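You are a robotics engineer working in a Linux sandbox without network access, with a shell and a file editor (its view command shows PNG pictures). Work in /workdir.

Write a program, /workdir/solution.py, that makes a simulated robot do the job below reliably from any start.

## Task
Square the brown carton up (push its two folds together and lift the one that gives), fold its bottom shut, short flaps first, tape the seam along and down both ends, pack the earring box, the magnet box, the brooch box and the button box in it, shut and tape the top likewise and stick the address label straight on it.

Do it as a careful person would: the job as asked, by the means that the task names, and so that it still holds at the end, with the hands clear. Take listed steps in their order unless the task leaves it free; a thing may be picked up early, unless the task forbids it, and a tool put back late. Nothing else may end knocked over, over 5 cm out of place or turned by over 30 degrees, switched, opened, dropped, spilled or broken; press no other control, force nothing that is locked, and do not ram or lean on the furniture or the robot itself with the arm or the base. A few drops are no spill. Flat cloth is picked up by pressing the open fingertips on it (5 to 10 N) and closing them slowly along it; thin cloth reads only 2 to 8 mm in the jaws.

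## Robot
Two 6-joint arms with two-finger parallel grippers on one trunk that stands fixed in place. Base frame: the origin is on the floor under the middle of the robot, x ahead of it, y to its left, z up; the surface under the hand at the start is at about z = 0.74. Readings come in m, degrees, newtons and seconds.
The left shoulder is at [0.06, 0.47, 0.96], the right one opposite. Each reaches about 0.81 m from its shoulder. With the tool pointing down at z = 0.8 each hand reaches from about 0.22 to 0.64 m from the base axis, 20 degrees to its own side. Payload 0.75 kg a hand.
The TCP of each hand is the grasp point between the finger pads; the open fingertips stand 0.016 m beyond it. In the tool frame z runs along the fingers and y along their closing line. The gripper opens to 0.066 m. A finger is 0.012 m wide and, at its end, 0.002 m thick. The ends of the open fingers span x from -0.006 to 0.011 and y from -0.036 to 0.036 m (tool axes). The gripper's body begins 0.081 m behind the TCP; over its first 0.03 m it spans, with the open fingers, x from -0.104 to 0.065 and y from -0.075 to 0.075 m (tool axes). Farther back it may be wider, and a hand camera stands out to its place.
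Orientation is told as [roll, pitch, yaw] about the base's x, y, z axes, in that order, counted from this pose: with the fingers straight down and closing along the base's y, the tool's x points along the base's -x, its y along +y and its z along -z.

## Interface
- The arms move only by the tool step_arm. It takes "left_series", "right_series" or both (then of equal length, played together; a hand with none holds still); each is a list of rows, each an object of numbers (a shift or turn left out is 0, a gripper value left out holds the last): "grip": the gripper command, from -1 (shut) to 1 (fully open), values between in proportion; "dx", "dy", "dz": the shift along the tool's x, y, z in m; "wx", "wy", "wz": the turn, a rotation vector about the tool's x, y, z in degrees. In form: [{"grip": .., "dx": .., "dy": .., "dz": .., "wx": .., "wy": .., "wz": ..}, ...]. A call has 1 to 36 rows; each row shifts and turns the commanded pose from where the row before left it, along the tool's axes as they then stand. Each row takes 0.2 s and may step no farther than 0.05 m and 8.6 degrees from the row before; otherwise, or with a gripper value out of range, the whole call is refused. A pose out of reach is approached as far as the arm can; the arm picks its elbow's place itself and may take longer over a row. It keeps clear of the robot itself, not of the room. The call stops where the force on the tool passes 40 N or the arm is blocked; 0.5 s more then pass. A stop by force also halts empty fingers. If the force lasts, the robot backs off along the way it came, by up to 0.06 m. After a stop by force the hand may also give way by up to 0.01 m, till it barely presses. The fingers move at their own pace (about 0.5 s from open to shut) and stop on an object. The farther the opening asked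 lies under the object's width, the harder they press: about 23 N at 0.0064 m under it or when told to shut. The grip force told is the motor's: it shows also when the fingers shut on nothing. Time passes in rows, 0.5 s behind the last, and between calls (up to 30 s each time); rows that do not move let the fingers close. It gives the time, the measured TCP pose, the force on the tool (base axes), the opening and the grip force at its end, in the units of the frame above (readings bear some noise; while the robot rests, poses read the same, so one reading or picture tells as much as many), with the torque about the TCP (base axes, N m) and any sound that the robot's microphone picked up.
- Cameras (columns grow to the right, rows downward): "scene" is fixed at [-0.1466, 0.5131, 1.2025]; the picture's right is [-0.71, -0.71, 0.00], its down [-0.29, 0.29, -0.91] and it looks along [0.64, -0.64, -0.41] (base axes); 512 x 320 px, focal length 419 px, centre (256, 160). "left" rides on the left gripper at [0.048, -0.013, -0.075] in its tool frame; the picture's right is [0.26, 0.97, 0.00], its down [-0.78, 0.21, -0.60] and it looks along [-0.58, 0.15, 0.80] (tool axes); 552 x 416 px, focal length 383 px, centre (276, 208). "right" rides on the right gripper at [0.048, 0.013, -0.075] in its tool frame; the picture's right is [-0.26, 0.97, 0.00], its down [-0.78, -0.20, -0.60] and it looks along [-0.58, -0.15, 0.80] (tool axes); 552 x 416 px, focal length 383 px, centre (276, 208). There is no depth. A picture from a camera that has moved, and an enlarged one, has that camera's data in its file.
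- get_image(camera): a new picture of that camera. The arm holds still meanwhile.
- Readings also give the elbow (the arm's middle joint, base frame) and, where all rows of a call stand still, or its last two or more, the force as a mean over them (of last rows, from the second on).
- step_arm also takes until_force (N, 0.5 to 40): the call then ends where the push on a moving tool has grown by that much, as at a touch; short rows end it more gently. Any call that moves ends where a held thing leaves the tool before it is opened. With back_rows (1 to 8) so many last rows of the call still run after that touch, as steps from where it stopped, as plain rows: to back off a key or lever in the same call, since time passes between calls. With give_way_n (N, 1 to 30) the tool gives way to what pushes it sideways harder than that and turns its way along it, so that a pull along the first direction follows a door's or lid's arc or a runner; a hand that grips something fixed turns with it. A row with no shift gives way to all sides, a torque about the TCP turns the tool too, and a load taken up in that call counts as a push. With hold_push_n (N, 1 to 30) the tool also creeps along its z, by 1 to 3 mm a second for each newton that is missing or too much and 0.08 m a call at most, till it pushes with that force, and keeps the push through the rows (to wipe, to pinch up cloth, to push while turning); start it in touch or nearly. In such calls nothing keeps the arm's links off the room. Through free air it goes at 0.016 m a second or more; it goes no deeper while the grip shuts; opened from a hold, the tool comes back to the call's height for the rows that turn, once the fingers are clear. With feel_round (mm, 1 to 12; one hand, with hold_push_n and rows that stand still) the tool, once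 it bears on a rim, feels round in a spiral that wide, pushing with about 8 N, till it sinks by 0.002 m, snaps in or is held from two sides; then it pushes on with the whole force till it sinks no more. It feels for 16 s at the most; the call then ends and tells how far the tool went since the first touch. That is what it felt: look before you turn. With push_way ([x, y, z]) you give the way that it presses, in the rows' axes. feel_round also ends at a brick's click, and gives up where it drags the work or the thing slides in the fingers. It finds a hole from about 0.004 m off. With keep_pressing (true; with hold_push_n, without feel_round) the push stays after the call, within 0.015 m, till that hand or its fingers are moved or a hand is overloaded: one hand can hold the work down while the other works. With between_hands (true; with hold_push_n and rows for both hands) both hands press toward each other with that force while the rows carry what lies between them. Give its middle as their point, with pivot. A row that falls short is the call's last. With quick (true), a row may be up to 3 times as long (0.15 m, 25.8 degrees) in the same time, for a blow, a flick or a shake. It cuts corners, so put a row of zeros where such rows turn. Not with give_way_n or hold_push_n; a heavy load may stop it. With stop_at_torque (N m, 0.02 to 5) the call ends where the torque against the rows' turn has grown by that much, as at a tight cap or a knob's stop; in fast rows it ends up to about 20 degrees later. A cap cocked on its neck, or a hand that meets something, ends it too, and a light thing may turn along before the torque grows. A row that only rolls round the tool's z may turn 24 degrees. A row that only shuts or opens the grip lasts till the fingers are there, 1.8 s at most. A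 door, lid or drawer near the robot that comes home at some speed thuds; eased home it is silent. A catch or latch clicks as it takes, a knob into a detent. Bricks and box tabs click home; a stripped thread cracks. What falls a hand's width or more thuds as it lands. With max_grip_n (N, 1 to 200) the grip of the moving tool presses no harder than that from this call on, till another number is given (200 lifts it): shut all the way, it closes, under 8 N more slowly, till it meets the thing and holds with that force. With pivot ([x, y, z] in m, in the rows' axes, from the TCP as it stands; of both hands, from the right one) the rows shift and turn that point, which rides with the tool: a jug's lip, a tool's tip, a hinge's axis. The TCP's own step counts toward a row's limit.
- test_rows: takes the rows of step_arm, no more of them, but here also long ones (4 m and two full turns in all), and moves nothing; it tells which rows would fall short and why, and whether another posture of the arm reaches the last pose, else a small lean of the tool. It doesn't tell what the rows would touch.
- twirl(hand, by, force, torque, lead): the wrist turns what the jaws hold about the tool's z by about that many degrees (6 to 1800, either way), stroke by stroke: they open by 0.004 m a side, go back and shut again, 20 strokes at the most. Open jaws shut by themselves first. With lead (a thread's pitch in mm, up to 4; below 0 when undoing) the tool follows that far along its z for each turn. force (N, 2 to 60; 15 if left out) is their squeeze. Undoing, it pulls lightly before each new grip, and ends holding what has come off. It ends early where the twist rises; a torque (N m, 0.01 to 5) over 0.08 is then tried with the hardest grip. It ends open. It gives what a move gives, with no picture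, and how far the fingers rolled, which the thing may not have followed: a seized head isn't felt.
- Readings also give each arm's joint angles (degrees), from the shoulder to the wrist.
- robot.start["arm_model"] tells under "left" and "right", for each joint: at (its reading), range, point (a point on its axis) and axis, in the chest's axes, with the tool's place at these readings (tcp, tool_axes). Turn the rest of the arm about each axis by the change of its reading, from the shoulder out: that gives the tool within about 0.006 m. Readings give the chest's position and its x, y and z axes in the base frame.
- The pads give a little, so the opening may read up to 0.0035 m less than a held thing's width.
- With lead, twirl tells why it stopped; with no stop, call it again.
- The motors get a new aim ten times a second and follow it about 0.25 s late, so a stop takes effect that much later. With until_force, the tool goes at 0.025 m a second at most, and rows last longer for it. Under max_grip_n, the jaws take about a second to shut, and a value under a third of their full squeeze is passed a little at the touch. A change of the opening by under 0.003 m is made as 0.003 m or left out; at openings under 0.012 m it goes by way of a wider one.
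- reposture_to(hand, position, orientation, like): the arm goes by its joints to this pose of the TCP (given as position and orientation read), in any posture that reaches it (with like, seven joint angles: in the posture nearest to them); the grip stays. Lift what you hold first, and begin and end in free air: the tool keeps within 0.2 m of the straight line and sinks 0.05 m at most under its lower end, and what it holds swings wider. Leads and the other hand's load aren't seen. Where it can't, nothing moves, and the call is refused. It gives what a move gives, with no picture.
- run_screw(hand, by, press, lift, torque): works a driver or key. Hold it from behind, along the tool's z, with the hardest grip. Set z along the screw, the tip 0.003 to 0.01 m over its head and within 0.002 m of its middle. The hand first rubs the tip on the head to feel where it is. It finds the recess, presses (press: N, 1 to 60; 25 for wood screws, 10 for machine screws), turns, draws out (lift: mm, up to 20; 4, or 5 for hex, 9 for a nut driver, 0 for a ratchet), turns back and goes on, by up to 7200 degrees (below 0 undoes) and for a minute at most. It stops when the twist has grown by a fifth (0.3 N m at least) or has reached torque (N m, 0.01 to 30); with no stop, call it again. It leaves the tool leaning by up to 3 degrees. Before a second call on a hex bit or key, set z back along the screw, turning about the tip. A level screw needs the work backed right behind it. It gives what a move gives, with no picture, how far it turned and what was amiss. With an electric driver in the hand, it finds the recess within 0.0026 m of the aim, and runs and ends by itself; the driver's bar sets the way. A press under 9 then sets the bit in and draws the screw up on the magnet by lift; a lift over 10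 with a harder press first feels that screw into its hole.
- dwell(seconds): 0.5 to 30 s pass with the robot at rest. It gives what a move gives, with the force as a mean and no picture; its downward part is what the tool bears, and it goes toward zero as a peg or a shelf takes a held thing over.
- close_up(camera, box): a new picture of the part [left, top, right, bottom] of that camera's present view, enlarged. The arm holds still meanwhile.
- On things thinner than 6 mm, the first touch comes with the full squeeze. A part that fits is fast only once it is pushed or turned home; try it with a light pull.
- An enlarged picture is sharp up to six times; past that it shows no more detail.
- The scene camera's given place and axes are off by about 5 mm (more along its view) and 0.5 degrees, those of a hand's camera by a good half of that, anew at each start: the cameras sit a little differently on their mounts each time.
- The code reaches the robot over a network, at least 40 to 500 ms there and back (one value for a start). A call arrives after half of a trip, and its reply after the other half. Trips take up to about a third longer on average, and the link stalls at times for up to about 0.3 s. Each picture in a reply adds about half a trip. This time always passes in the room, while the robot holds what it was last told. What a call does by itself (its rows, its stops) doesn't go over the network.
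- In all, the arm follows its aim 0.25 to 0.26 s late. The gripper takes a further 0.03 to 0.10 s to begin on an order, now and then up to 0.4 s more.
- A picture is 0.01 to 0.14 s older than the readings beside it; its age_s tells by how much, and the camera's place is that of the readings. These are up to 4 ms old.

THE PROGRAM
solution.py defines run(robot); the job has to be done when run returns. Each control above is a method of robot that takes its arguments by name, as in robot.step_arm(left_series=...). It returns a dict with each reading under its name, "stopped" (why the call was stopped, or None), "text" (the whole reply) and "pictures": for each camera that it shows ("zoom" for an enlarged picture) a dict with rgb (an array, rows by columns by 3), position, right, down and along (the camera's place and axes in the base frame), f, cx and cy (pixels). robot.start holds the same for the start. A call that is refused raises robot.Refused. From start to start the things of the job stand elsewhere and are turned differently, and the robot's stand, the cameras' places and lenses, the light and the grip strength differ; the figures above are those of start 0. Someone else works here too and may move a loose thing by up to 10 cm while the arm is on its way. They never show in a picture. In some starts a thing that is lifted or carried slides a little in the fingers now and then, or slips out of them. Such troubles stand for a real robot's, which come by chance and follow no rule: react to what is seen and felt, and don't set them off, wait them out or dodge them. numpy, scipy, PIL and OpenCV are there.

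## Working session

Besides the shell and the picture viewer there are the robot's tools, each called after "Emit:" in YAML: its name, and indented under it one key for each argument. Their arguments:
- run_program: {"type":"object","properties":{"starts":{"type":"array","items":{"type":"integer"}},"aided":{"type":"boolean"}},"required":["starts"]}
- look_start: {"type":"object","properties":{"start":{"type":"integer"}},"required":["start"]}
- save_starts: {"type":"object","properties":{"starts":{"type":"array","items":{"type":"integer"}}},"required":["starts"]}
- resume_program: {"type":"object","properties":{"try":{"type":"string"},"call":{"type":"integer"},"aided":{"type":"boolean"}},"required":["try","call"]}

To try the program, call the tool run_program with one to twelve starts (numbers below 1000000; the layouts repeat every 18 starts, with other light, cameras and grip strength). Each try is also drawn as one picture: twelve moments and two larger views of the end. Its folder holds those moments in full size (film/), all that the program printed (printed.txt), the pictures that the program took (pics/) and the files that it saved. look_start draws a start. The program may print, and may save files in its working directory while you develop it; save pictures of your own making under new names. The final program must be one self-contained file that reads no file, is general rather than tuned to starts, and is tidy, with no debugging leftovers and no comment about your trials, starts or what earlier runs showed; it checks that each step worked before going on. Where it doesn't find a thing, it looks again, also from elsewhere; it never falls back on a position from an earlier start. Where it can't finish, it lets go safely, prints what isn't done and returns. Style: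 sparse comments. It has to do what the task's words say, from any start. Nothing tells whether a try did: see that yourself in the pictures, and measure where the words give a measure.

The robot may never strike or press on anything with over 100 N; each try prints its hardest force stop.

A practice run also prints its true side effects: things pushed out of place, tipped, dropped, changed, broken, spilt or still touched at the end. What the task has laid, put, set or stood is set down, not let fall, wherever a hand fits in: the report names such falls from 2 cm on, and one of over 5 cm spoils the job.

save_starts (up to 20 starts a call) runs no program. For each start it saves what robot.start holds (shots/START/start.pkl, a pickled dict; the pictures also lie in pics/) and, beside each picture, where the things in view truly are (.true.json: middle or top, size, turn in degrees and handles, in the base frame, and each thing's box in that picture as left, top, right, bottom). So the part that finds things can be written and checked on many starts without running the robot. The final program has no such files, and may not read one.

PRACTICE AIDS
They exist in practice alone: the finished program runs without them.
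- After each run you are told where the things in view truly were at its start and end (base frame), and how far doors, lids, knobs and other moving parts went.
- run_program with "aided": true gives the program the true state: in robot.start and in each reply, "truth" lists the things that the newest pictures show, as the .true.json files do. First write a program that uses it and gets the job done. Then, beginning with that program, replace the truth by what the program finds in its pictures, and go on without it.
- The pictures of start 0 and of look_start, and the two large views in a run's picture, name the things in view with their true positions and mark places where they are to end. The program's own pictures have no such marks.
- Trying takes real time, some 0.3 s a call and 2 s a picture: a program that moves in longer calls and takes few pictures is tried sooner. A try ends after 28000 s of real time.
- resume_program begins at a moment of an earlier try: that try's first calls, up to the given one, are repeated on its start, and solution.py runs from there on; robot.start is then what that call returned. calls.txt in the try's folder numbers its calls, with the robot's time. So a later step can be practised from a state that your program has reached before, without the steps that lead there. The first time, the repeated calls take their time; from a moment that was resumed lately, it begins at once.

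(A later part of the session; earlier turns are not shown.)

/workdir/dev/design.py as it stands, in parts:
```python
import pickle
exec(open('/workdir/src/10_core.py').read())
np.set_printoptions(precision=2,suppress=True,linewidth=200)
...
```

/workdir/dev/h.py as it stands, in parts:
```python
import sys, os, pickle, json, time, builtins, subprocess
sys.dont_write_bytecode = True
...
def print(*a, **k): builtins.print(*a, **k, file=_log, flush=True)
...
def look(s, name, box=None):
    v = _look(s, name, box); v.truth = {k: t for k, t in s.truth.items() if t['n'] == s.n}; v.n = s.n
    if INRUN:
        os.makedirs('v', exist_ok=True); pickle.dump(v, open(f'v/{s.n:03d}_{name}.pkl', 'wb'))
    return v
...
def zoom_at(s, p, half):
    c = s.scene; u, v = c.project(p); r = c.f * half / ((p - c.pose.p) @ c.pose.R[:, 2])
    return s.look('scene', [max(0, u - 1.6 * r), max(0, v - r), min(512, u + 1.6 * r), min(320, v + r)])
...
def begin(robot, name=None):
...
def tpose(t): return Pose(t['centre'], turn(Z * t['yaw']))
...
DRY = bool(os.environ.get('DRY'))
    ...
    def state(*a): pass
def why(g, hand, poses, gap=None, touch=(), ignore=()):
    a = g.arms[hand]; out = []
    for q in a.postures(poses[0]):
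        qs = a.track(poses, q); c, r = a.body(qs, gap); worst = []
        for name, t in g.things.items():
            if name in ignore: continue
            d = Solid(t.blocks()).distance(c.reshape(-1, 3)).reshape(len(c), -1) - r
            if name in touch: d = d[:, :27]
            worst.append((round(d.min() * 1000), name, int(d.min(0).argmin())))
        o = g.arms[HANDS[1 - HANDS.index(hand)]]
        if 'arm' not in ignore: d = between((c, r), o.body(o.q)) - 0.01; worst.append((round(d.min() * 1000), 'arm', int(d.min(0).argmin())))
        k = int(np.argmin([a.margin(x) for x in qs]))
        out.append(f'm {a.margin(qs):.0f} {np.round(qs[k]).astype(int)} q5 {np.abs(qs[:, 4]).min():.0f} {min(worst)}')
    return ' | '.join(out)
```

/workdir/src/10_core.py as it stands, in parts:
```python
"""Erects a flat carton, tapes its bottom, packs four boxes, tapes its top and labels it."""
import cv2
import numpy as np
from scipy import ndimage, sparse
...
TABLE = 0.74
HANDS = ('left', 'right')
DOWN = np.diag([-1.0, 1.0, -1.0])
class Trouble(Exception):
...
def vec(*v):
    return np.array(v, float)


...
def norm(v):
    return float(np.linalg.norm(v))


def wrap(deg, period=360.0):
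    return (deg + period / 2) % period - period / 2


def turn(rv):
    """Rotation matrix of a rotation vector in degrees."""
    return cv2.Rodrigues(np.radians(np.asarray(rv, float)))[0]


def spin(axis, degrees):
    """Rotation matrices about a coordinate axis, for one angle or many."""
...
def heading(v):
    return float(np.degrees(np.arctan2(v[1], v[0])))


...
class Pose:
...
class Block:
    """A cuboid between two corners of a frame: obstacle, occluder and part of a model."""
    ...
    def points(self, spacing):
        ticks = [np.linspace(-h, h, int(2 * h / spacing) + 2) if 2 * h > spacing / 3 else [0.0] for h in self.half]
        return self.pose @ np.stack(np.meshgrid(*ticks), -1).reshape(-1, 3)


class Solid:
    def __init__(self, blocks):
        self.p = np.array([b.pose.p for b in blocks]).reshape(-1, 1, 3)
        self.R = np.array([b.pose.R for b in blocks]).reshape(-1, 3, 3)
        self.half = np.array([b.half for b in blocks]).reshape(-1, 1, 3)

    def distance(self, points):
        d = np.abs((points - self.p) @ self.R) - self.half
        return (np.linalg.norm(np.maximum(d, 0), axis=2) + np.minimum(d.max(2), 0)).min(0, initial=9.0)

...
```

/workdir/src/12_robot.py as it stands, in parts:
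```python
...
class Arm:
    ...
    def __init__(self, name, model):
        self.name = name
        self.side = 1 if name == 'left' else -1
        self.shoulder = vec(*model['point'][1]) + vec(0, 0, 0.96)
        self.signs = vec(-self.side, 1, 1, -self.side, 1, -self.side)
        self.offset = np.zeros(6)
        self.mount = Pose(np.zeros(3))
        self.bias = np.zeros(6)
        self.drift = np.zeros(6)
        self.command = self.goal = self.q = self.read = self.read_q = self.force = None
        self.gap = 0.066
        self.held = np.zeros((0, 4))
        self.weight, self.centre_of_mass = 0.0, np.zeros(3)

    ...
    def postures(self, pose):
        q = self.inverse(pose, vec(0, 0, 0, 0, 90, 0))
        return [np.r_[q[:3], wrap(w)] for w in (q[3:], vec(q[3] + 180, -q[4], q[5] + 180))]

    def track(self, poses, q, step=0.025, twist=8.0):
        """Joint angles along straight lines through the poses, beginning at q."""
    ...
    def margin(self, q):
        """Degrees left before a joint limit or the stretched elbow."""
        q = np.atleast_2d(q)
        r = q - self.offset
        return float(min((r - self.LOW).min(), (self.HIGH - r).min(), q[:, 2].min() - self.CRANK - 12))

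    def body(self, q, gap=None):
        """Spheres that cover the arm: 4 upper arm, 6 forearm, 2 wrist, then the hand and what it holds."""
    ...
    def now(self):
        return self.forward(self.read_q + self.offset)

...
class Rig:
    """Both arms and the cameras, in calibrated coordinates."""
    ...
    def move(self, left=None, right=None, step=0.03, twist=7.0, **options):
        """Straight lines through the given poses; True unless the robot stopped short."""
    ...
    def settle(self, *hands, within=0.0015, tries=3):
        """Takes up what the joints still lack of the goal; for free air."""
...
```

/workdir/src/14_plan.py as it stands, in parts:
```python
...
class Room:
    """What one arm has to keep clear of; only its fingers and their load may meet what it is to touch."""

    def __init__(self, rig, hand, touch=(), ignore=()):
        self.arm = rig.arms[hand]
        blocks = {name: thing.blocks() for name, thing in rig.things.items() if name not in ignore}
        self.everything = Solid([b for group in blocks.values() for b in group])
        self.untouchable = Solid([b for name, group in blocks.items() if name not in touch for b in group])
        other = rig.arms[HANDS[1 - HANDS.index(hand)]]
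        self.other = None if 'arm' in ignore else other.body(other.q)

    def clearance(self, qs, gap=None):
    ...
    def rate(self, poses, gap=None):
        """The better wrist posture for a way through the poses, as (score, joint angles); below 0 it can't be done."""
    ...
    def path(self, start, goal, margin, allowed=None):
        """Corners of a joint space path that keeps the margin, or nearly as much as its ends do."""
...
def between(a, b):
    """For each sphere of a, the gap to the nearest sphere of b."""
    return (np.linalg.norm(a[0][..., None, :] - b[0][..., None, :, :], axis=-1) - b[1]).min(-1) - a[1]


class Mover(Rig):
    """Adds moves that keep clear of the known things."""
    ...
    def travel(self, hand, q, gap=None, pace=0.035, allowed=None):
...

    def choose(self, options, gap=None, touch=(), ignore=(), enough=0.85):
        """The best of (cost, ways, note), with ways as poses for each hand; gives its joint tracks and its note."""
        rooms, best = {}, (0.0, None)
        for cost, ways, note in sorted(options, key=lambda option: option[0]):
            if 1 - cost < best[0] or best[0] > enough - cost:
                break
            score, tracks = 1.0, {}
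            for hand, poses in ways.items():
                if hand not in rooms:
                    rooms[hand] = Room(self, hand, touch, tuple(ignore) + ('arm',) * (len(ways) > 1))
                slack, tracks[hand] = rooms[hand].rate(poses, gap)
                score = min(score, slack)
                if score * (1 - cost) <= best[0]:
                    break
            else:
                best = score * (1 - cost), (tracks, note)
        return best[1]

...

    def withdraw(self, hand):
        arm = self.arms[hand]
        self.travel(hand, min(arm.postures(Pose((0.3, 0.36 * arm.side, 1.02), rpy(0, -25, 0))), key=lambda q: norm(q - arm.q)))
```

```bash
cd /workdir
cat > src/13_things.py <<'EOF'


# ---------------------------------------------------------------- the things

def flat(x, y, yaw, z=TABLE):
    return Pose((x, y, z), spin(2, yaw))


class Thing:
    """A rigid thing made of cuboids, each given as (low corner, high corner)."""

    def __init__(self, pose, parts):
        self.pose, self.parts, self.angles = pose, parts, np.zeros(0)

    def blocks(self):
        return [Block(self.pose, low, high) for low, high in self.parts]

    def at(self, pose):
        twin = copy.copy(self)
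        twin.pose, twin.angles = pose, self.angles.copy()
        return twin

    @property
    def yaw(self):
        return heading(self.pose.R[:, 0])


class Carton(Thing):
    """The frame has x along the long walls and z toward the bottom; flap angles count inward from straight on."""
    LONG, WIDE, BOARD, FLAP = 0.21, 0.15, 0.0035, 0.076
    HINGE = 0.048, 0.044
    END, SIDE, LID = LONG / 2 + BOARD, WIDE / 2 + BOARD, HINGE[0] + BOARD

    def __init__(self, pose, shear=2.0):
        self.pose, self.angles = pose, np.r_[shear, np.zeros(8)]

    @property
    def shear(self):
        return self.angles[0]

    @property
    def roll(self):
        return int(wrap(90 * round(heading(self.pose.R[2, [2, 1]]) / 90)))

    @property
    def upper(self):
        """The angles of the upper flaps, long and short by turns."""
        return self.angles[1:5] if self.pose.R[2, 2] > 0 else self.angles[5:]

    @property
    def middle(self):
        return Pose(self.pose @ self.corners().mean(0), self.pose.R)

    @property
    def lid(self):
        """Frame on the upper face as it is when shut, x along the seam."""
        return Pose(self.middle.p + self.LID * Z, spin(2, self.yaw))

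    def folded(self, first, angle):
        twin = self.at(self.pose)
        twin.upper[first::2] = angle
        return twin

    def resting(self, x, y, yaw, roll):
        twin = self.at(Pose(0 * Z, spin(2, yaw) @ spin(0, roll)))
        low = min(b.points(1.0)[:, 2].min() for b in twin.blocks())
        return twin.at(twin.pose + np.r_[vec(x, y) - twin.middle.p[:2], TABLE - low])

    def corners(self):
        """Hinge lines counter-clockwise; the first wall is the one that lay on the table."""
        a, b = vec(-self.LONG, -self.WIDE, 0) / 2, vec(self.LONG, -self.WIDE, 0) / 2
        rise = self.WIDE * spin(2, self.shear)[:, 0]
        return np.array([a, b, b + rise, a + rise])

    def blocks(self):
        blocks, corners = [], self.corners()
        for k in range(4):
            a, b = corners[[k, (k + 1) % 4]]
            wall = self.pose @ Pose((a + b) / 2, spin(2, heading(b - a)))
            half, high = norm(b - a) / 2, self.HINGE[k % 2]
            blocks.append(Block(wall, (-half, -self.BOARD, -high), (half, 0, high)))
            for end, angle in zip((1, -1), self.angles[1 + k::4]):
                blocks.append(Block(wall @ Pose(end * high * Z, spin(0, -end * angle)),
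                                    (self.BOARD - half, -self.BOARD, 0), (half - self.BOARD, 0, end * self.FLAP)))
        return blocks


BOXES = {'earring box': (0.052, 0.052, 0.026), 'magnet box': (0.075, 0.05, 0.03),
         'brooch box': (0.062, 0.05, 0.024), 'button box': (0.08, 0.045, 0.028)}
GUN = [((-0.153, -0.027, -0.013), (-0.033, -0.006, 0.013)), ((-0.02, -0.044, -0.025), (0.087, 0.062, 0.025)),
       ((0.085, -0.062, -0.029), (0.153, -0.015, 0.029))]
ROLLER, ROLLER_RADIUS = vec(0.1405, -0.0495, 0), 0.013
FEEDER = [((-0.06, -0.059, 0), (0.06, 0.059, 0.075)), ((-0.038, -0.083, 0.073), (0.038, 0.031, 0.076))]


def box(name, pose):
    length, width, height = BOXES[name]
    return Thing(pose, [((-length / 2, -width / 2, 0), (length / 2, width / 2, height))])


def leaflet(foot):
    return Thing(foot @ Pose(0 * Z, spin(1, 36)), [((0, -0.21, 0), (0.004, 0.21, 0.328))])


def fixtures(rig):
    origin = Pose(0 * Z)
    robot = [((-0.4, -0.7, 0), (0.19, 0.7, 0.84))] + [(a.shoulder - (0.07, 0.07, 0.2), a.shoulder + (0.06, 0.07, 0.04))
                                                    for a in rig.arms.values()]
    beyond = [((0.8, -1, 0), (1.0, 1, 1.6)), ((0.24, 0.38, 0), (1.0, 1, 0.815)), ((0.58, 0.48, 0), (1.0, 1, 1.05))]
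    return {'table': Thing(origin, [((0.19, -1, 0), (1.0, 1, TABLE))]), 'robot': Thing(origin, robot),
            'beyond': Thing(origin, beyond)}
EOF
python3 - <<'EOF'
import re
s=open('/workdir/src/10_core.py').read()
s=s.replace('import cv2\n','import copy\nfrom itertools import product\n\nimport cv2\n',1)
open('/workdir/src/10_core.py','w').write(s)
s=open('/workdir/src/14_plan.py').read()
s=s.replace('''    def __init__(self, rig, hand, touch=(), ignore=()):
        self.arm = rig.arms[hand]
        blocks = {name: thing.blocks() for name, thing in rig.things.items() if name not in ignore}
''','''    def __init__(self, rig, hand, touch=(), instead=None, alone=False):
        self.arm = rig.arms[hand]
        blocks = {name: thing.blocks() for name, thing in {**rig.things, **(instead or {})}.items() if thing}
''').replace("self.other = None if 'arm' in ignore else other.body(other.q)","self.other = None if alone else other.body(other.q)")
i=s.index('    def choose('); j=s.index('    def withdraw(')
s=s[:i]+'''    def choose(self, way, options, gap=None, touch=(), instead=None, alone=False, enough=0.85):
        """The best of the options (cost, *choices), for which way gives each hand's poses; as (choices, joint tracks)."""
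        rooms, best = {}, (0.0, None)
        for cost, *choices in sorted(options, key=lambda option: option[0]):
            if best[0] > enough - cost and best[1]:
                break
            score, tracks, ways = 1 - cost, {}, way(*choices)
            for hand, poses in (ways or {}).items():
                if hand not in rooms:
                    rooms[hand] = Room(self, hand, touch, instead, alone or len(ways) > 1)
                slack, tracks[hand] = rooms[hand].rate(poses, gap)
                score = min(score, slack * (1 - cost))
                if score <= best[0]:
                    break
            if ways and score > best[0]:
                best = score, (choices, tracks)
        return best[1]

    def enter(self, way, options, what, gap=None, touch=(), instead=None, alone=True, **travel):
        """Goes to the first poses of the best option and gives its choices; alone lets an idle hand make room."""
        chosen = self.choose(way, options, gap, touch, instead, alone)
        if chosen is None:
            raise Trouble(f'no way to {what}')
        choices, tracks = chosen
        for hand, other in (HANDS, HANDS[::-1]):
            if alone and other in tracks:
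                needed = tracks[other][:1] if hand in tracks else tracks[other]
                centres, radii = self.arms[other].body(needed)
                if between((centres, radii), self.arms[hand].body(self.arms[hand].q)).min() < 0.04:
                    self.withdraw(hand)
        for hand, qs in tracks.items():
            self.travel(hand, qs[0], gap, **travel)
        return choices

'''+s[j:]
open('/workdir/src/14_plan.py','w').write(s)
EOF
cat > src/30_see.py <<'EOF'


class Seer(Mover):
    pass
EOF
cat > src/40_job.py <<'EOF'


# ---------------------------------------------------------------- the job

TIP = vec(0.003, 0, 0.016)


def with_point(R, point, at):
    """The tool pose with axes R that puts its own point at the given place."""
    return Pose(at - R @ point, R)


class Job(Seer):
    @property
    def carton(self):
        return self.things['carton']

    def reach(self, name, way, options, what, gap=None, touch=(), instead=dict, **more):
        """Brings the hands to the start of the best way and looks again, till the thing is where it was planned for."""
        for attempt in range(4):
            choices = self.enter(way, options, what, gap, (name, *touch), instead(), **more)
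            if self.observe(name) < 0.012:
                ways = way(*choices)
                self.move(**{h: poses[0] for h, poses in ways.items()}, rest=1)
                self.settle(*ways)
                return choices
        raise Trouble(f'the {name} does not stay in place')

    def along(self, ways, part, **options):
        return self.move(**{h: poses[part] for h, poses in ways.items()}, **options)

    def room_for(self, thing, name):
        others = Solid([b for other, t in self.things.items() if other not in (name, 'table') for b in t.blocks()])
        return others.distance(np.vstack([b.points(0.03) for b in thing.blocks()])).min()

    # ------------------------------------------------------------ moving the carton

    def carry(self, places, roll):
        """Both hands clasp the end walls, and slide the carton or roll it by a quarter turn."""
        quarter, routes = roll - self.carton.roll, {}

        def route(place):
            carton = self.carton
            if (id(carton), place) not in routes:
                start = np.r_[carton.middle.p[:2], carton.yaw, carton.roll]
                stops = [carton.resting(*s) for s in np.linspace(start, (*place, roll), 9)]
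                lift = 0.015 * Z if quarter else 0 * Z
                poses = [carton.middle] + [s.middle + lift for s in stops] + [stops[-1].middle - lift / 5]
                free = min(self.room_for(s, 'carton') for s in stops[2::2]) > 0.012
                routes[id(carton), place] = poses if free else None
            return routes[id(carton), place]

        def way(place, slant, swing, offset):
            poses, ways = route(place), {}
            for hand, arm in self.arms.items() if poses else ():
                R = spin(0, swing - quarter / 2 - self.carton.roll) @ spin(1, arm.side * (slant - 90)) @ spin(2, 90 - 90 * arm.side) @ DOWN
                off, on = (with_point(R, TIP * [-1, 1, 1], vec(-arm.side * (Carton.END + out), 0, offset)) for out in (0.025, -0.007))
                ways[hand] = [poses[0] @ off] + [p @ on for p in poses] + [poses[-1] @ off]
            return ways

        offset = -0.022 if roll == -180 else 0.0
        grips = ([(abs(swing) / 150 + (slant - 10) / 60, slant, swing) for slant in (10, 16) for swing in (0, -15, 15)] if quarter
                 else [((58 - slant) / 150, slant, 0) for slant in (58, 48, 38)])
        options = [(cost + more, tuple(place), slant, swing, offset) for cost, *place in places for more, slant, swing in grips]
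        choices = self.reach('carton', way, options, 'move the carton', 0.066, instead=lambda: {'carton': None})
        ways, before = way(*choices), self.carton
        if not ways:
            return
        self.along(ways, np.s_[1:2], step=0.008, rest=1)
        self.along(ways, np.s_[2:-1], step=0.014, twist=4, rest=2)
        self.along(ways, np.s_[-1:], step=0.008, rest=1)
        self.things['carton'] = before.resting(*choices[0], roll)
        self.observe('carton', [before.resting(*choices[0], before.roll)])

    def bring(self, roll, places):
        """Carries the carton till it stands at one of the places (cost, x, y, yaw), rolled as asked."""
        for attempt in range(6):
            carton = self.carton
            if carton.roll == roll and any(norm(carton.middle.p[:2] - (x, y)) < 0.015 and abs(carton.yaw - yaw) < 5
                                           for cost, x, y, yaw in places if cost < 0.1 + attempt):
                return
            square_on = abs(carton.yaw + 90) < 30 or carton.roll == 90
            self.carry(places, carton.roll + int(np.clip(roll - carton.roll, -90, 90)) * square_on)
        raise Trouble('the carton cannot be brought into place')

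    def bench(self, y=-0.03):
        return [(abs(dx) * 5 + abs(dy) * 3 + abs(turned) / 100, self.depth + dx, y + dy, turned - 88)
                for dx, dy, turned in product((0, -0.02, 0.02), (0, -0.025, 0.025), (0, 10))]

    # ------------------------------------------------------------ flaps

    def short_flaps(self, most):
        def tip(arm, side, aside, angle, off):
            lid, a, lean = self.carton.lid, np.radians(angle), np.interp(angle, (90, 135, 170), (30, 15, -3))
            R = spin(1, -arm.side * lean) @ spin(0, 15 * side) @ spin(2, 90 * side) @ DOWN
            u = 0.1065 - 0.04 * np.sin(a) + off * np.cos(a)
            return lid @ with_point(R, TIP, vec(-arm.side * u, side * aside, 0.04 * np.cos(a) + off * np.sin(a) - 0.0045))

        def way(side, aside):
            first = min(self.carton.upper[1::2].min() - 10, 60)
            steps = [(first, 0.02)] + [(a, 0.004) for a in np.linspace(first, most, 14)] + [(a, 0.008) for a in np.linspace(most, 60, 8)]
            return {h: [tip(arm, side, aside, *step) for step in steps] for h, arm in self.arms.items()}

        options = [(abs(aside - 0.025) * 10, side, aside) for side in (1, -1) for aside in (0.025, 0.015)]
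        ways = way(*self.reach('carton', way, options, 'fold the short flaps', 0.0,
                               instead=lambda: {'carton': self.carton.folded(1, most)}))
        self.along(ways, np.s_[1:15], step=0.012, rest=1)
        self.along(ways, np.s_[15:], step=0.015, rest=1)
        self.things['carton'] = self.carton.folded(1, most - 63)
        self.observe('carton')

    def long_flaps(self, to):
        """Folds both long flaps down, or spreads them if the angle is below 0."""
        face = np.sign(to)

        def tip(arm, side, lean, apart, angle, off):
            a, off = np.radians(angle), face * off
            R = spin(1, -arm.side * lean) @ spin(2, 90 - 90 * arm.side) @ DOWN
            v = 0.0765 - 0.06 * np.sin(a) + (off + face * 0.006) * np.cos(a)
            return self.carton.lid @ with_point(R, vec(0.009, 0, 0.016), vec(-arm.side * apart, side * arm.side * v, 0.06 * np.cos(a) + off * np.sin(a)))

        def way(*choices):
            first = face * (face * self.carton.upper[::2]).min()
            steps = ([(first, 0.018)] + [(a, 0.004) for a in np.linspace(first, to, 10)] + [(to, -0.006)]
                     + [(a, 0.01) for a in np.linspace(to, to - face * 65, 4)])
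            return {h: [tip(arm, *choices, *step) for step in steps] for h, arm in self.arms.items()}

        options = [(abs(lean - 42) / 60 + (apart - 0.04) * 10, side, lean, apart)
                   for side, lean, apart in product((1, -1), (42, 34, 50), (0.04, 0.055))]
        ways = way(*self.reach('carton', way, options, 'fold the long flaps', 0.0,
                               instead=lambda: {'carton': self.carton.folded(0, to)}))
        self.along(ways, np.s_[1:12], step=0.01, rest=1)
        self.along(ways, np.s_[12:], step=0.012, rest=1)
        self.things['carton'] = self.carton.folded(0, to - face * 47)
        self.observe('carton')

    def shut(self):
        for most in (155, 163, 170):
            if self.carton.upper[::2].max() > 15:
                self.long_flaps(-60)
            self.bring(self.carton.roll, self.bench())
            self.short_flaps(most)
            if self.carton.upper[1::2].min() > 83:
                self.long_flaps(90)
                if self.carton.upper[::2].min() > 30:
                    return
        raise Trouble('the flaps do not fold')

    # ------------------------------------------------------------ boxes

    def take_box(self, name, tilts):
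        arm, (length, width, height) = self.left, BOXES[name]

        def way(turned, tilt):
            pose = self.things[name].pose @ Pose(0.022 * Z, spin(2, turned) @ spin(1, -tilt) @ DOWN)
            return {'left': [pose + 0.06 * Z, pose]}

        options = [(abs(tilt - 22) / 150, turned, tilt) for turned in range(0, 360, 90 if length == width else 180) for tilt in tilts]
        for attempt in range(4):
            above, on = way(*self.reach(name, way, options, f'pick the {name} up', 0.066, ['table', 'beyond']))['left']
            self.move(left=on, step=0.012, rest=1)
            if abs(self.grip('left', 0, rest=4, max_grip_n=14) - width) < 0.006:
                self.hold('left', name)
                self.move(left=above, step=0.015, rest=1)
                if self.holds('left', name):
                    return
            self.let_go('left', 0.066)
            self.move(left=above, step=0.015, rest=1)
            self.observe(name)
        raise Trouble(f'the {name} cannot be picked up')

    def hold(self, hand, name):
        arm, thing = self.arms[hand], self.things.pop(name)
        arm.load = name, thing.at(arm.now.inv @ thing.pose)
        arm.held = np.vstack([b.spheres() for b in arm.load[1].blocks()])

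    def holds(self, hand, name):
        return self.arms[hand].gap > 0.01

    def let_go(self, hand, gap):
        arm = self.arms[hand]
        if arm.load:
            self.things[arm.load[0]] = arm.load[1].at(arm.now @ arm.load[1].pose)
        arm.load, arm.held, arm.weight = None, np.zeros((0, 4)), 0.0
        self.grip(hand, gap, rest=2)

    def box_grip(self):
        """The left tool in the frame of the box it holds, that frame turned so that x runs across the jaws."""
        grip = self.left.load[1].pose.inv
        return Pose(0 * Z, spin(2, -90 * round((heading(grip.R[:, 1]) - 90) / 90))) @ grip

    def park(self, name):
        self.take_box(name, (22, 10, 0, 35, -15, 48, -30, 58, -45))

        def way(x, y, yaw):
            place = flat(x, y, yaw)
            if self.room_for(box(name, place), name) > 0.02:
                return {'left': [place @ self.box_grip() + Z * up for up in (0.06, -0.002)]}

        options = [((0.33 - y) * 4, x, y, yaw) for x in self.depth + np.arange(-0.09, 0.13, 0.03)
                   for y in (0.33, 0.3, 0.27, 0.24) for yaw in range(0, 360, 45)]
        above, on = way(*self.enter(way, options, f'put the {name} aside', touch=['table', 'beyond']))['left']
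        self.settle('left')
        self.move(left=on, step=0.01, rest=2)
        self.let_go('left', 0.066)
        self.move(left=above, step=0.015, rest=1)
        self.observe(name)

    def pack(self, name, side, under):
        length, width, height = BOXES[name]
        self.take_box(name, (22, 27))

        def way():
            floor = self.carton.lid - Z * (2 * Carton.LID - Carton.BOARD - under)
            place = floor @ Pose(Y * side * (Carton.WIDE / 2 - length / 2 - 0.003), spin(2, side * 90))
            inward = floor.R[:, 1] * -side
            return {'left': [place @ self.box_grip() + inward * a + Z * up for a, up in
                             ((0.012, 0.15 - under), (0.012, 0.1 - under), (0.006, 0.07 - under), (0, 0.03), (0, -0.002))]}

        self.reach('carton', way, [(0,)], f'pack the {name}', touch=[*BOXES, 'table'])
        poses = way()['left']
        self.move(left=poses[1:], step=0.01, rest=2)
        self.let_go('left', width + 0.008)
        self.move(left=[poses[-1] + 0.03 * Z] + poses[-3::-1], step=0.015, rest=1)
        self.observe(name)
EOF
python3 - <<'EOF'
s=open('/workdir/src/10_core.py').read()
s=s.replace('''        return self.pose @ np.stack(np.meshgrid(*ticks), -1).reshape(-1, 3)
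''','''        return self.pose @ np.stack(np.meshgrid(*ticks), -1).reshape(-1, 3)

    def spheres(self):
        """Rows of centre and radius that roughly fill the block."""
        radius = max(self.half.min(), 0.012)
        ticks = [np.linspace(radius - h, h - radius, int(h / radius) + 1) if h > radius else [0.0] for h in self.half]
        centres = self.pose @ np.stack(np.meshgrid(*ticks), -1).reshape(-1, 3)
        return np.c_[centres, np.full(len(centres), radius * 1.15)]
''')
open('/workdir/src/10_core.py','w').write(s)
s=open('/workdir/src/12_robot.py').read()
s=s.replace("        self.held = np.zeros((0, 4))\n","        self.load, self.held = None, np.zeros((0, 4))\n")
open('/workdir/src/12_robot.py','w').write(s)
s=open('/workdir/dev/h.py').read()
i=s.index('def why(')
s=s[:i]+'''def why(g, hand, poses, gap=None, touch=(), instead=None, alone=True):
    a = g.arms[hand]; out = []
    for q in a.postures(poses[0]):
        qs = a.track(poses, q); c, r = a.body(qs, gap); worst = []
        for name, t in {**g.things, **(instead or {})}.items():
            if not t: continue
            d = Solid(t.blocks()).distance(c.reshape(-1, 3)).reshape(len(c), -1) - r
            if name in touch: d = d[:, :27]
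            worst.append((round(d.min() * 1000), name, int(d.min(0).argmin()), f'{d.min(1).argmin()}/{len(qs)}'))
        o = g.arms[HANDS[1 - HANDS.index(hand)]]
        if not alone: d = between((c, r), o.body(o.q)) - 0.01; worst.append((round(d.min() * 1000), 'arm', int(d.min(0).argmin())))
        k = int(np.argmin([a.margin(x) for x in qs]))
        out.append(f'm {a.margin(qs):.0f} {np.round(qs[k]).astype(int)} q5 {np.abs(qs[:, 4]).min():.0f} {min(worst)}')
    return ' | '.join(out)
_enter = Mover.enter
def enter_(s, way, options, what, gap=None, touch=(), instead=None, alone=True, **k):
    t0 = time.process_time(); keep = Mover.choose; got = []
    def choose(*a, **kk):
        r = keep(*a, **kk); Mover.choose = keep
        if r:
            sc = {h[0]: (round(s.arms[h].margin(qs)), round(1000 * Room(s, h, touch, instead, alone or len(r[1]) > 1).clearance(qs, gap).min())) for h, qs in r[1].items()}
            if what != 'look' or not DRY: print(f'#{s.n} {what}:', re.sub(r'np.float64\\(([^)]*)\\)', r'\\1', re.sub(r'(\\.\\d{3})\\d+', r'\\1', str(r[0]))), sc, f'{time.process_time() - t0:.1f}s')
        else:
            shown = 0
            for o in sorted(options, key=lambda o: o[0]):
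                w = way(*o[1:])
                if w and shown < 3:
                    shown += 1
                    for h, p in w.items(): print('  WHY', what, np.round(np.hstack(o), 3), h, why(s, h, p, gap, touch, instead, alone))
        return r
    Mover.choose = choose
    return _enter(s, way, options, what, gap, touch, instead, alone, **k)
Mover.enter = enter_
'''
s=s.replace('import sys, os,','import re, sys, os,')
open('/workdir/dev/h.py','w').write(s)
EOF
cat > dev/t.py <<'EOF'
"""truth helpers"""
from h import *
WALLS = ['brown carton', 'right wall', 'back wall', 'left wall']; SIDES = ['front', 'right', 'back', 'left']
def true_carton(T, guess, n=None):
    T = {k: t for k, t in T.items() if n is None or t['n'] >= n}
    c = guess.at(guess.pose); pts = []
    for k in range(4):
        if WALLS[k] in T:
            pts.append((3 * k, T[WALLS[k]]['centre']))
            if k: c.angles[0] = 180 - T[WALLS[k]]['now'] if k == 2 else T[WALLS[k]]['now']
        for e, end in enumerate(('bottom', 'top')):
            t = T.get(f'{SIDES[k]} {end} flap')
            if t: pts.append((3 * k + 1 + e, t['centre'])); c.angles[1 + k + 4 * e] = t['now']
    if len(pts) < 3: return None
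    L = c.at(Pose(0 * Z)).blocks(); A = np.array([L[i].pose.p for i, _ in pts]); B = np.array([p for _, p in pts])
    def res(x): return np.r_[((Pose(x[:3], turn(x[3:]) @ guess.pose.R) @ A) - B).ravel(), x[3:] * 1e-6]
    r = least_squares(res, np.r_[guess.pose.p, 0, 0, 0], x_scale=[0.01] * 3 + [3] * 3); x = r.x
    c.pose = Pose(x[:3], turn(x[3:]) @ guess.pose.R); c.miss = np.abs(r.fun).max()
    return c
def true_thing(g, name, n=None):
    T = g.truth
    if name == 'carton': return true_carton(T, g.things.get('carton') or Carton(Pose((0.4, -0.1, 0.8), spin(2, -90) @ spin(0, 90))), n)
    t = T.get({'gun': 'red tape gun', 'feeder': 'address label', 'leaflet': 'carton leaflet'}.get(name, name))
    if not t or (n is not None and t['n'] < n): return None
    P = tpose(t)
    if name in BOXES: return box(name, P - Z * BOXES[name][2] / 2)
    if name == 'gun': return Thing(P, GUN)
    if name == 'feeder': return Thing(flat(*(P @ vec(0, 0.026, 0))[:2], t['yaw']), FEEDER)
    if name == 'leaflet': return leaflet(flat(*(P @ vec(0, -0.097, 0))[:2], t['yaw'] + 90))
def world(g, flat_carton=True):
    g.things = fixtures(g)
    for name in [*BOXES, 'gun', 'feeder', 'leaflet'] + ['carton'] * flat_carton:
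        t = true_thing(g, name)
        if t: g.things[name] = t
        else: print('no truth for', name)
    foot = g.things['leaflet'].pose
    g.depth = float(np.clip((foot @ vec(0, -0.13 - foot.p[1], 0))[0] - 0.19, 0.385, 0.44))
def describe(c):
    if isinstance(c, Carton): return f'{np.round(c.middle.p, 3)} yaw {c.yaw:.1f} roll {heading(c.pose.R[2, [2, 1]]):.0f} ang {np.round(c.angles).astype(int)}'
    return f'{np.round(c.pose.p, 3)} yaw {c.yaw:.1f}'
def observe(g, name, others=()):
    if DRY: return 0.0
    old = g.things[name]; n = g.n + 1
    zoom_at(g, old.middle.p if name == 'carton' else old.pose.p, 0.17); g.look('left'); g.look('right')
    new = true_thing(g, name, n)
    if new is None: print('   unseen', name); return 0.0
    if name in BOXES:
        per = 90 if name[0] == 'e' else 180; new.pose = flat(*new.pose.p[:2], old.yaw + wrap(new.yaw - old.yaw, per), new.pose.p[2])
    d = np.abs(np.vstack([b.points(1) for b in new.blocks()[::3]]) - np.vstack([b.points(1) for b in old.blocks()[::3]])).max()
    print(f'   #{g.n} {name} {describe(new)} moved {d * 1000:.0f}' + (f" tilt {g.truth[name]['tilt']}" if name in BOXES else ''))
    g.things[name] = new
    return d
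if not hasattr(Seer, 'observe') or os.environ.get('TRUTH') or DRY: Seer.observe = observe
if DRY:
    _grip = Rig.grip
    def grip(g, hand, gap, **k):
        _grip(g, hand, gap, **k); a = g.arms[hand]
        if gap == 0:
            for name, t in g.things.items():
                if name in BOXES and norm(t.pose.p - a.now.p) < 0.04: gap = BOXES[name][1]
                if name == 'gun' and norm(t.pose.p - a.now.p) < 0.08: gap = 0.0218
        a.gap = gap; return gap
    Rig.grip = grip
EOF
cat > tmp/a.py <<'EOF'
import sys; sys.path.insert(0,'/workdir/dev')
from t import *
for n in range(18):
    g=begin(None,f'cal_{n}'); world(g)
    print(n, round(g.depth,3), describe(g.things['carton']), round(g.things['carton'].miss,4), *[k[0]+describe(g.things[k]) for k in ('gun','leaflet') if k in g.things], len(g.extra['marks']))
EOF
python3 tmp/a.py
```

```text
no truth for leafletTraceback (most recent call last):
  File "/workdir/tmp/a.py", line 4, in <module>
    g=begin(None,f'cal_{n}'); world(g)
                              ~~~~~^^^
  File "/workdir/dev/t.py", line 36, in world
    foot = g.things['leaflet'].pose
           ~~~~~~~~^^^^^^^^^^^
KeyError: 'leaflet'
```

```bash
cd /workdir; ls; ls src dev ck | head -100; wc -l src/*.py dev/*.py
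```

```text
ck
dev
pics
runs
shots
solution.py
src
start0
tmp
ck:
a.pkl
cal1.pkl
cal_0.pkl
cal_1.pkl
cal_10.pkl
cal_11.pkl
cal_12.pkl
cal_13.pkl
cal_14.pkl
cal_15.pkl
cal_16.pkl
cal_17.pkl
cal_2.pkl
cal_3.pkl
cal_4.pkl
cal_5.pkl
cal_6.pkl
cal_7.pkl
cal_8.pkl
cal_9.pkl
gun0.pkl
gun1.pkl
gun2.pkl
hand0_0.066.pkl
hand0_0.pkl
hand90_0.066.pkl
hold0.pkl
long0.pkl
raw_0.pkl
raw_1.pkl
raw_2.pkl
raw_3.pkl
raw_4.pkl
raw_5.pkl
raw_6.pkl
raw_7.pkl
raw_8.pkl
short0.pkl
short1.pkl
sq0.pkl
sq1.pkl
sq1_019.pkl
sq2.pkl
sq2_021.pkl
sq2a.pkl
sq2a_021.pkl
sq3.pkl
sq3_022.pkl
sq4.pkl
tape0.pkl
tape1.pkl
tape2.pkl
tape3.pkl
taped.pkl
up0.pkl
up1.pkl

dev:
L
__pycache__
ba0.py
ba1.py
base0.py
build.py
design.py
dry
h.py
lib.py
mont.py
ov.py
plot.py
su
sv
t.py
tcal.py
x.py

src:
10_core.py
12_robot.py
13_things.py
14_plan.py
20_calib.py
30_see.py
40_job.py
  176 src/10_core.py
  276 src/12_robot.py
  111 src/13_things.py
  168 src/14_plan.py
  157 src/20_calib.py
    4 src/30_see.py
  225 src/40_job.py
   71 dev/ba0.py
   45 dev/ba1.py
   25 dev/base0.py
    4 dev/build.py
   57 dev/design.py
  175 dev/h.py
  136 dev/lib.py
   17 dev/mont.py
   19 dev/ov.py
   17 dev/plot.py
   63 dev/t.py
   31 dev/tcal.py
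   64 dev/x.py
 1841 total
```

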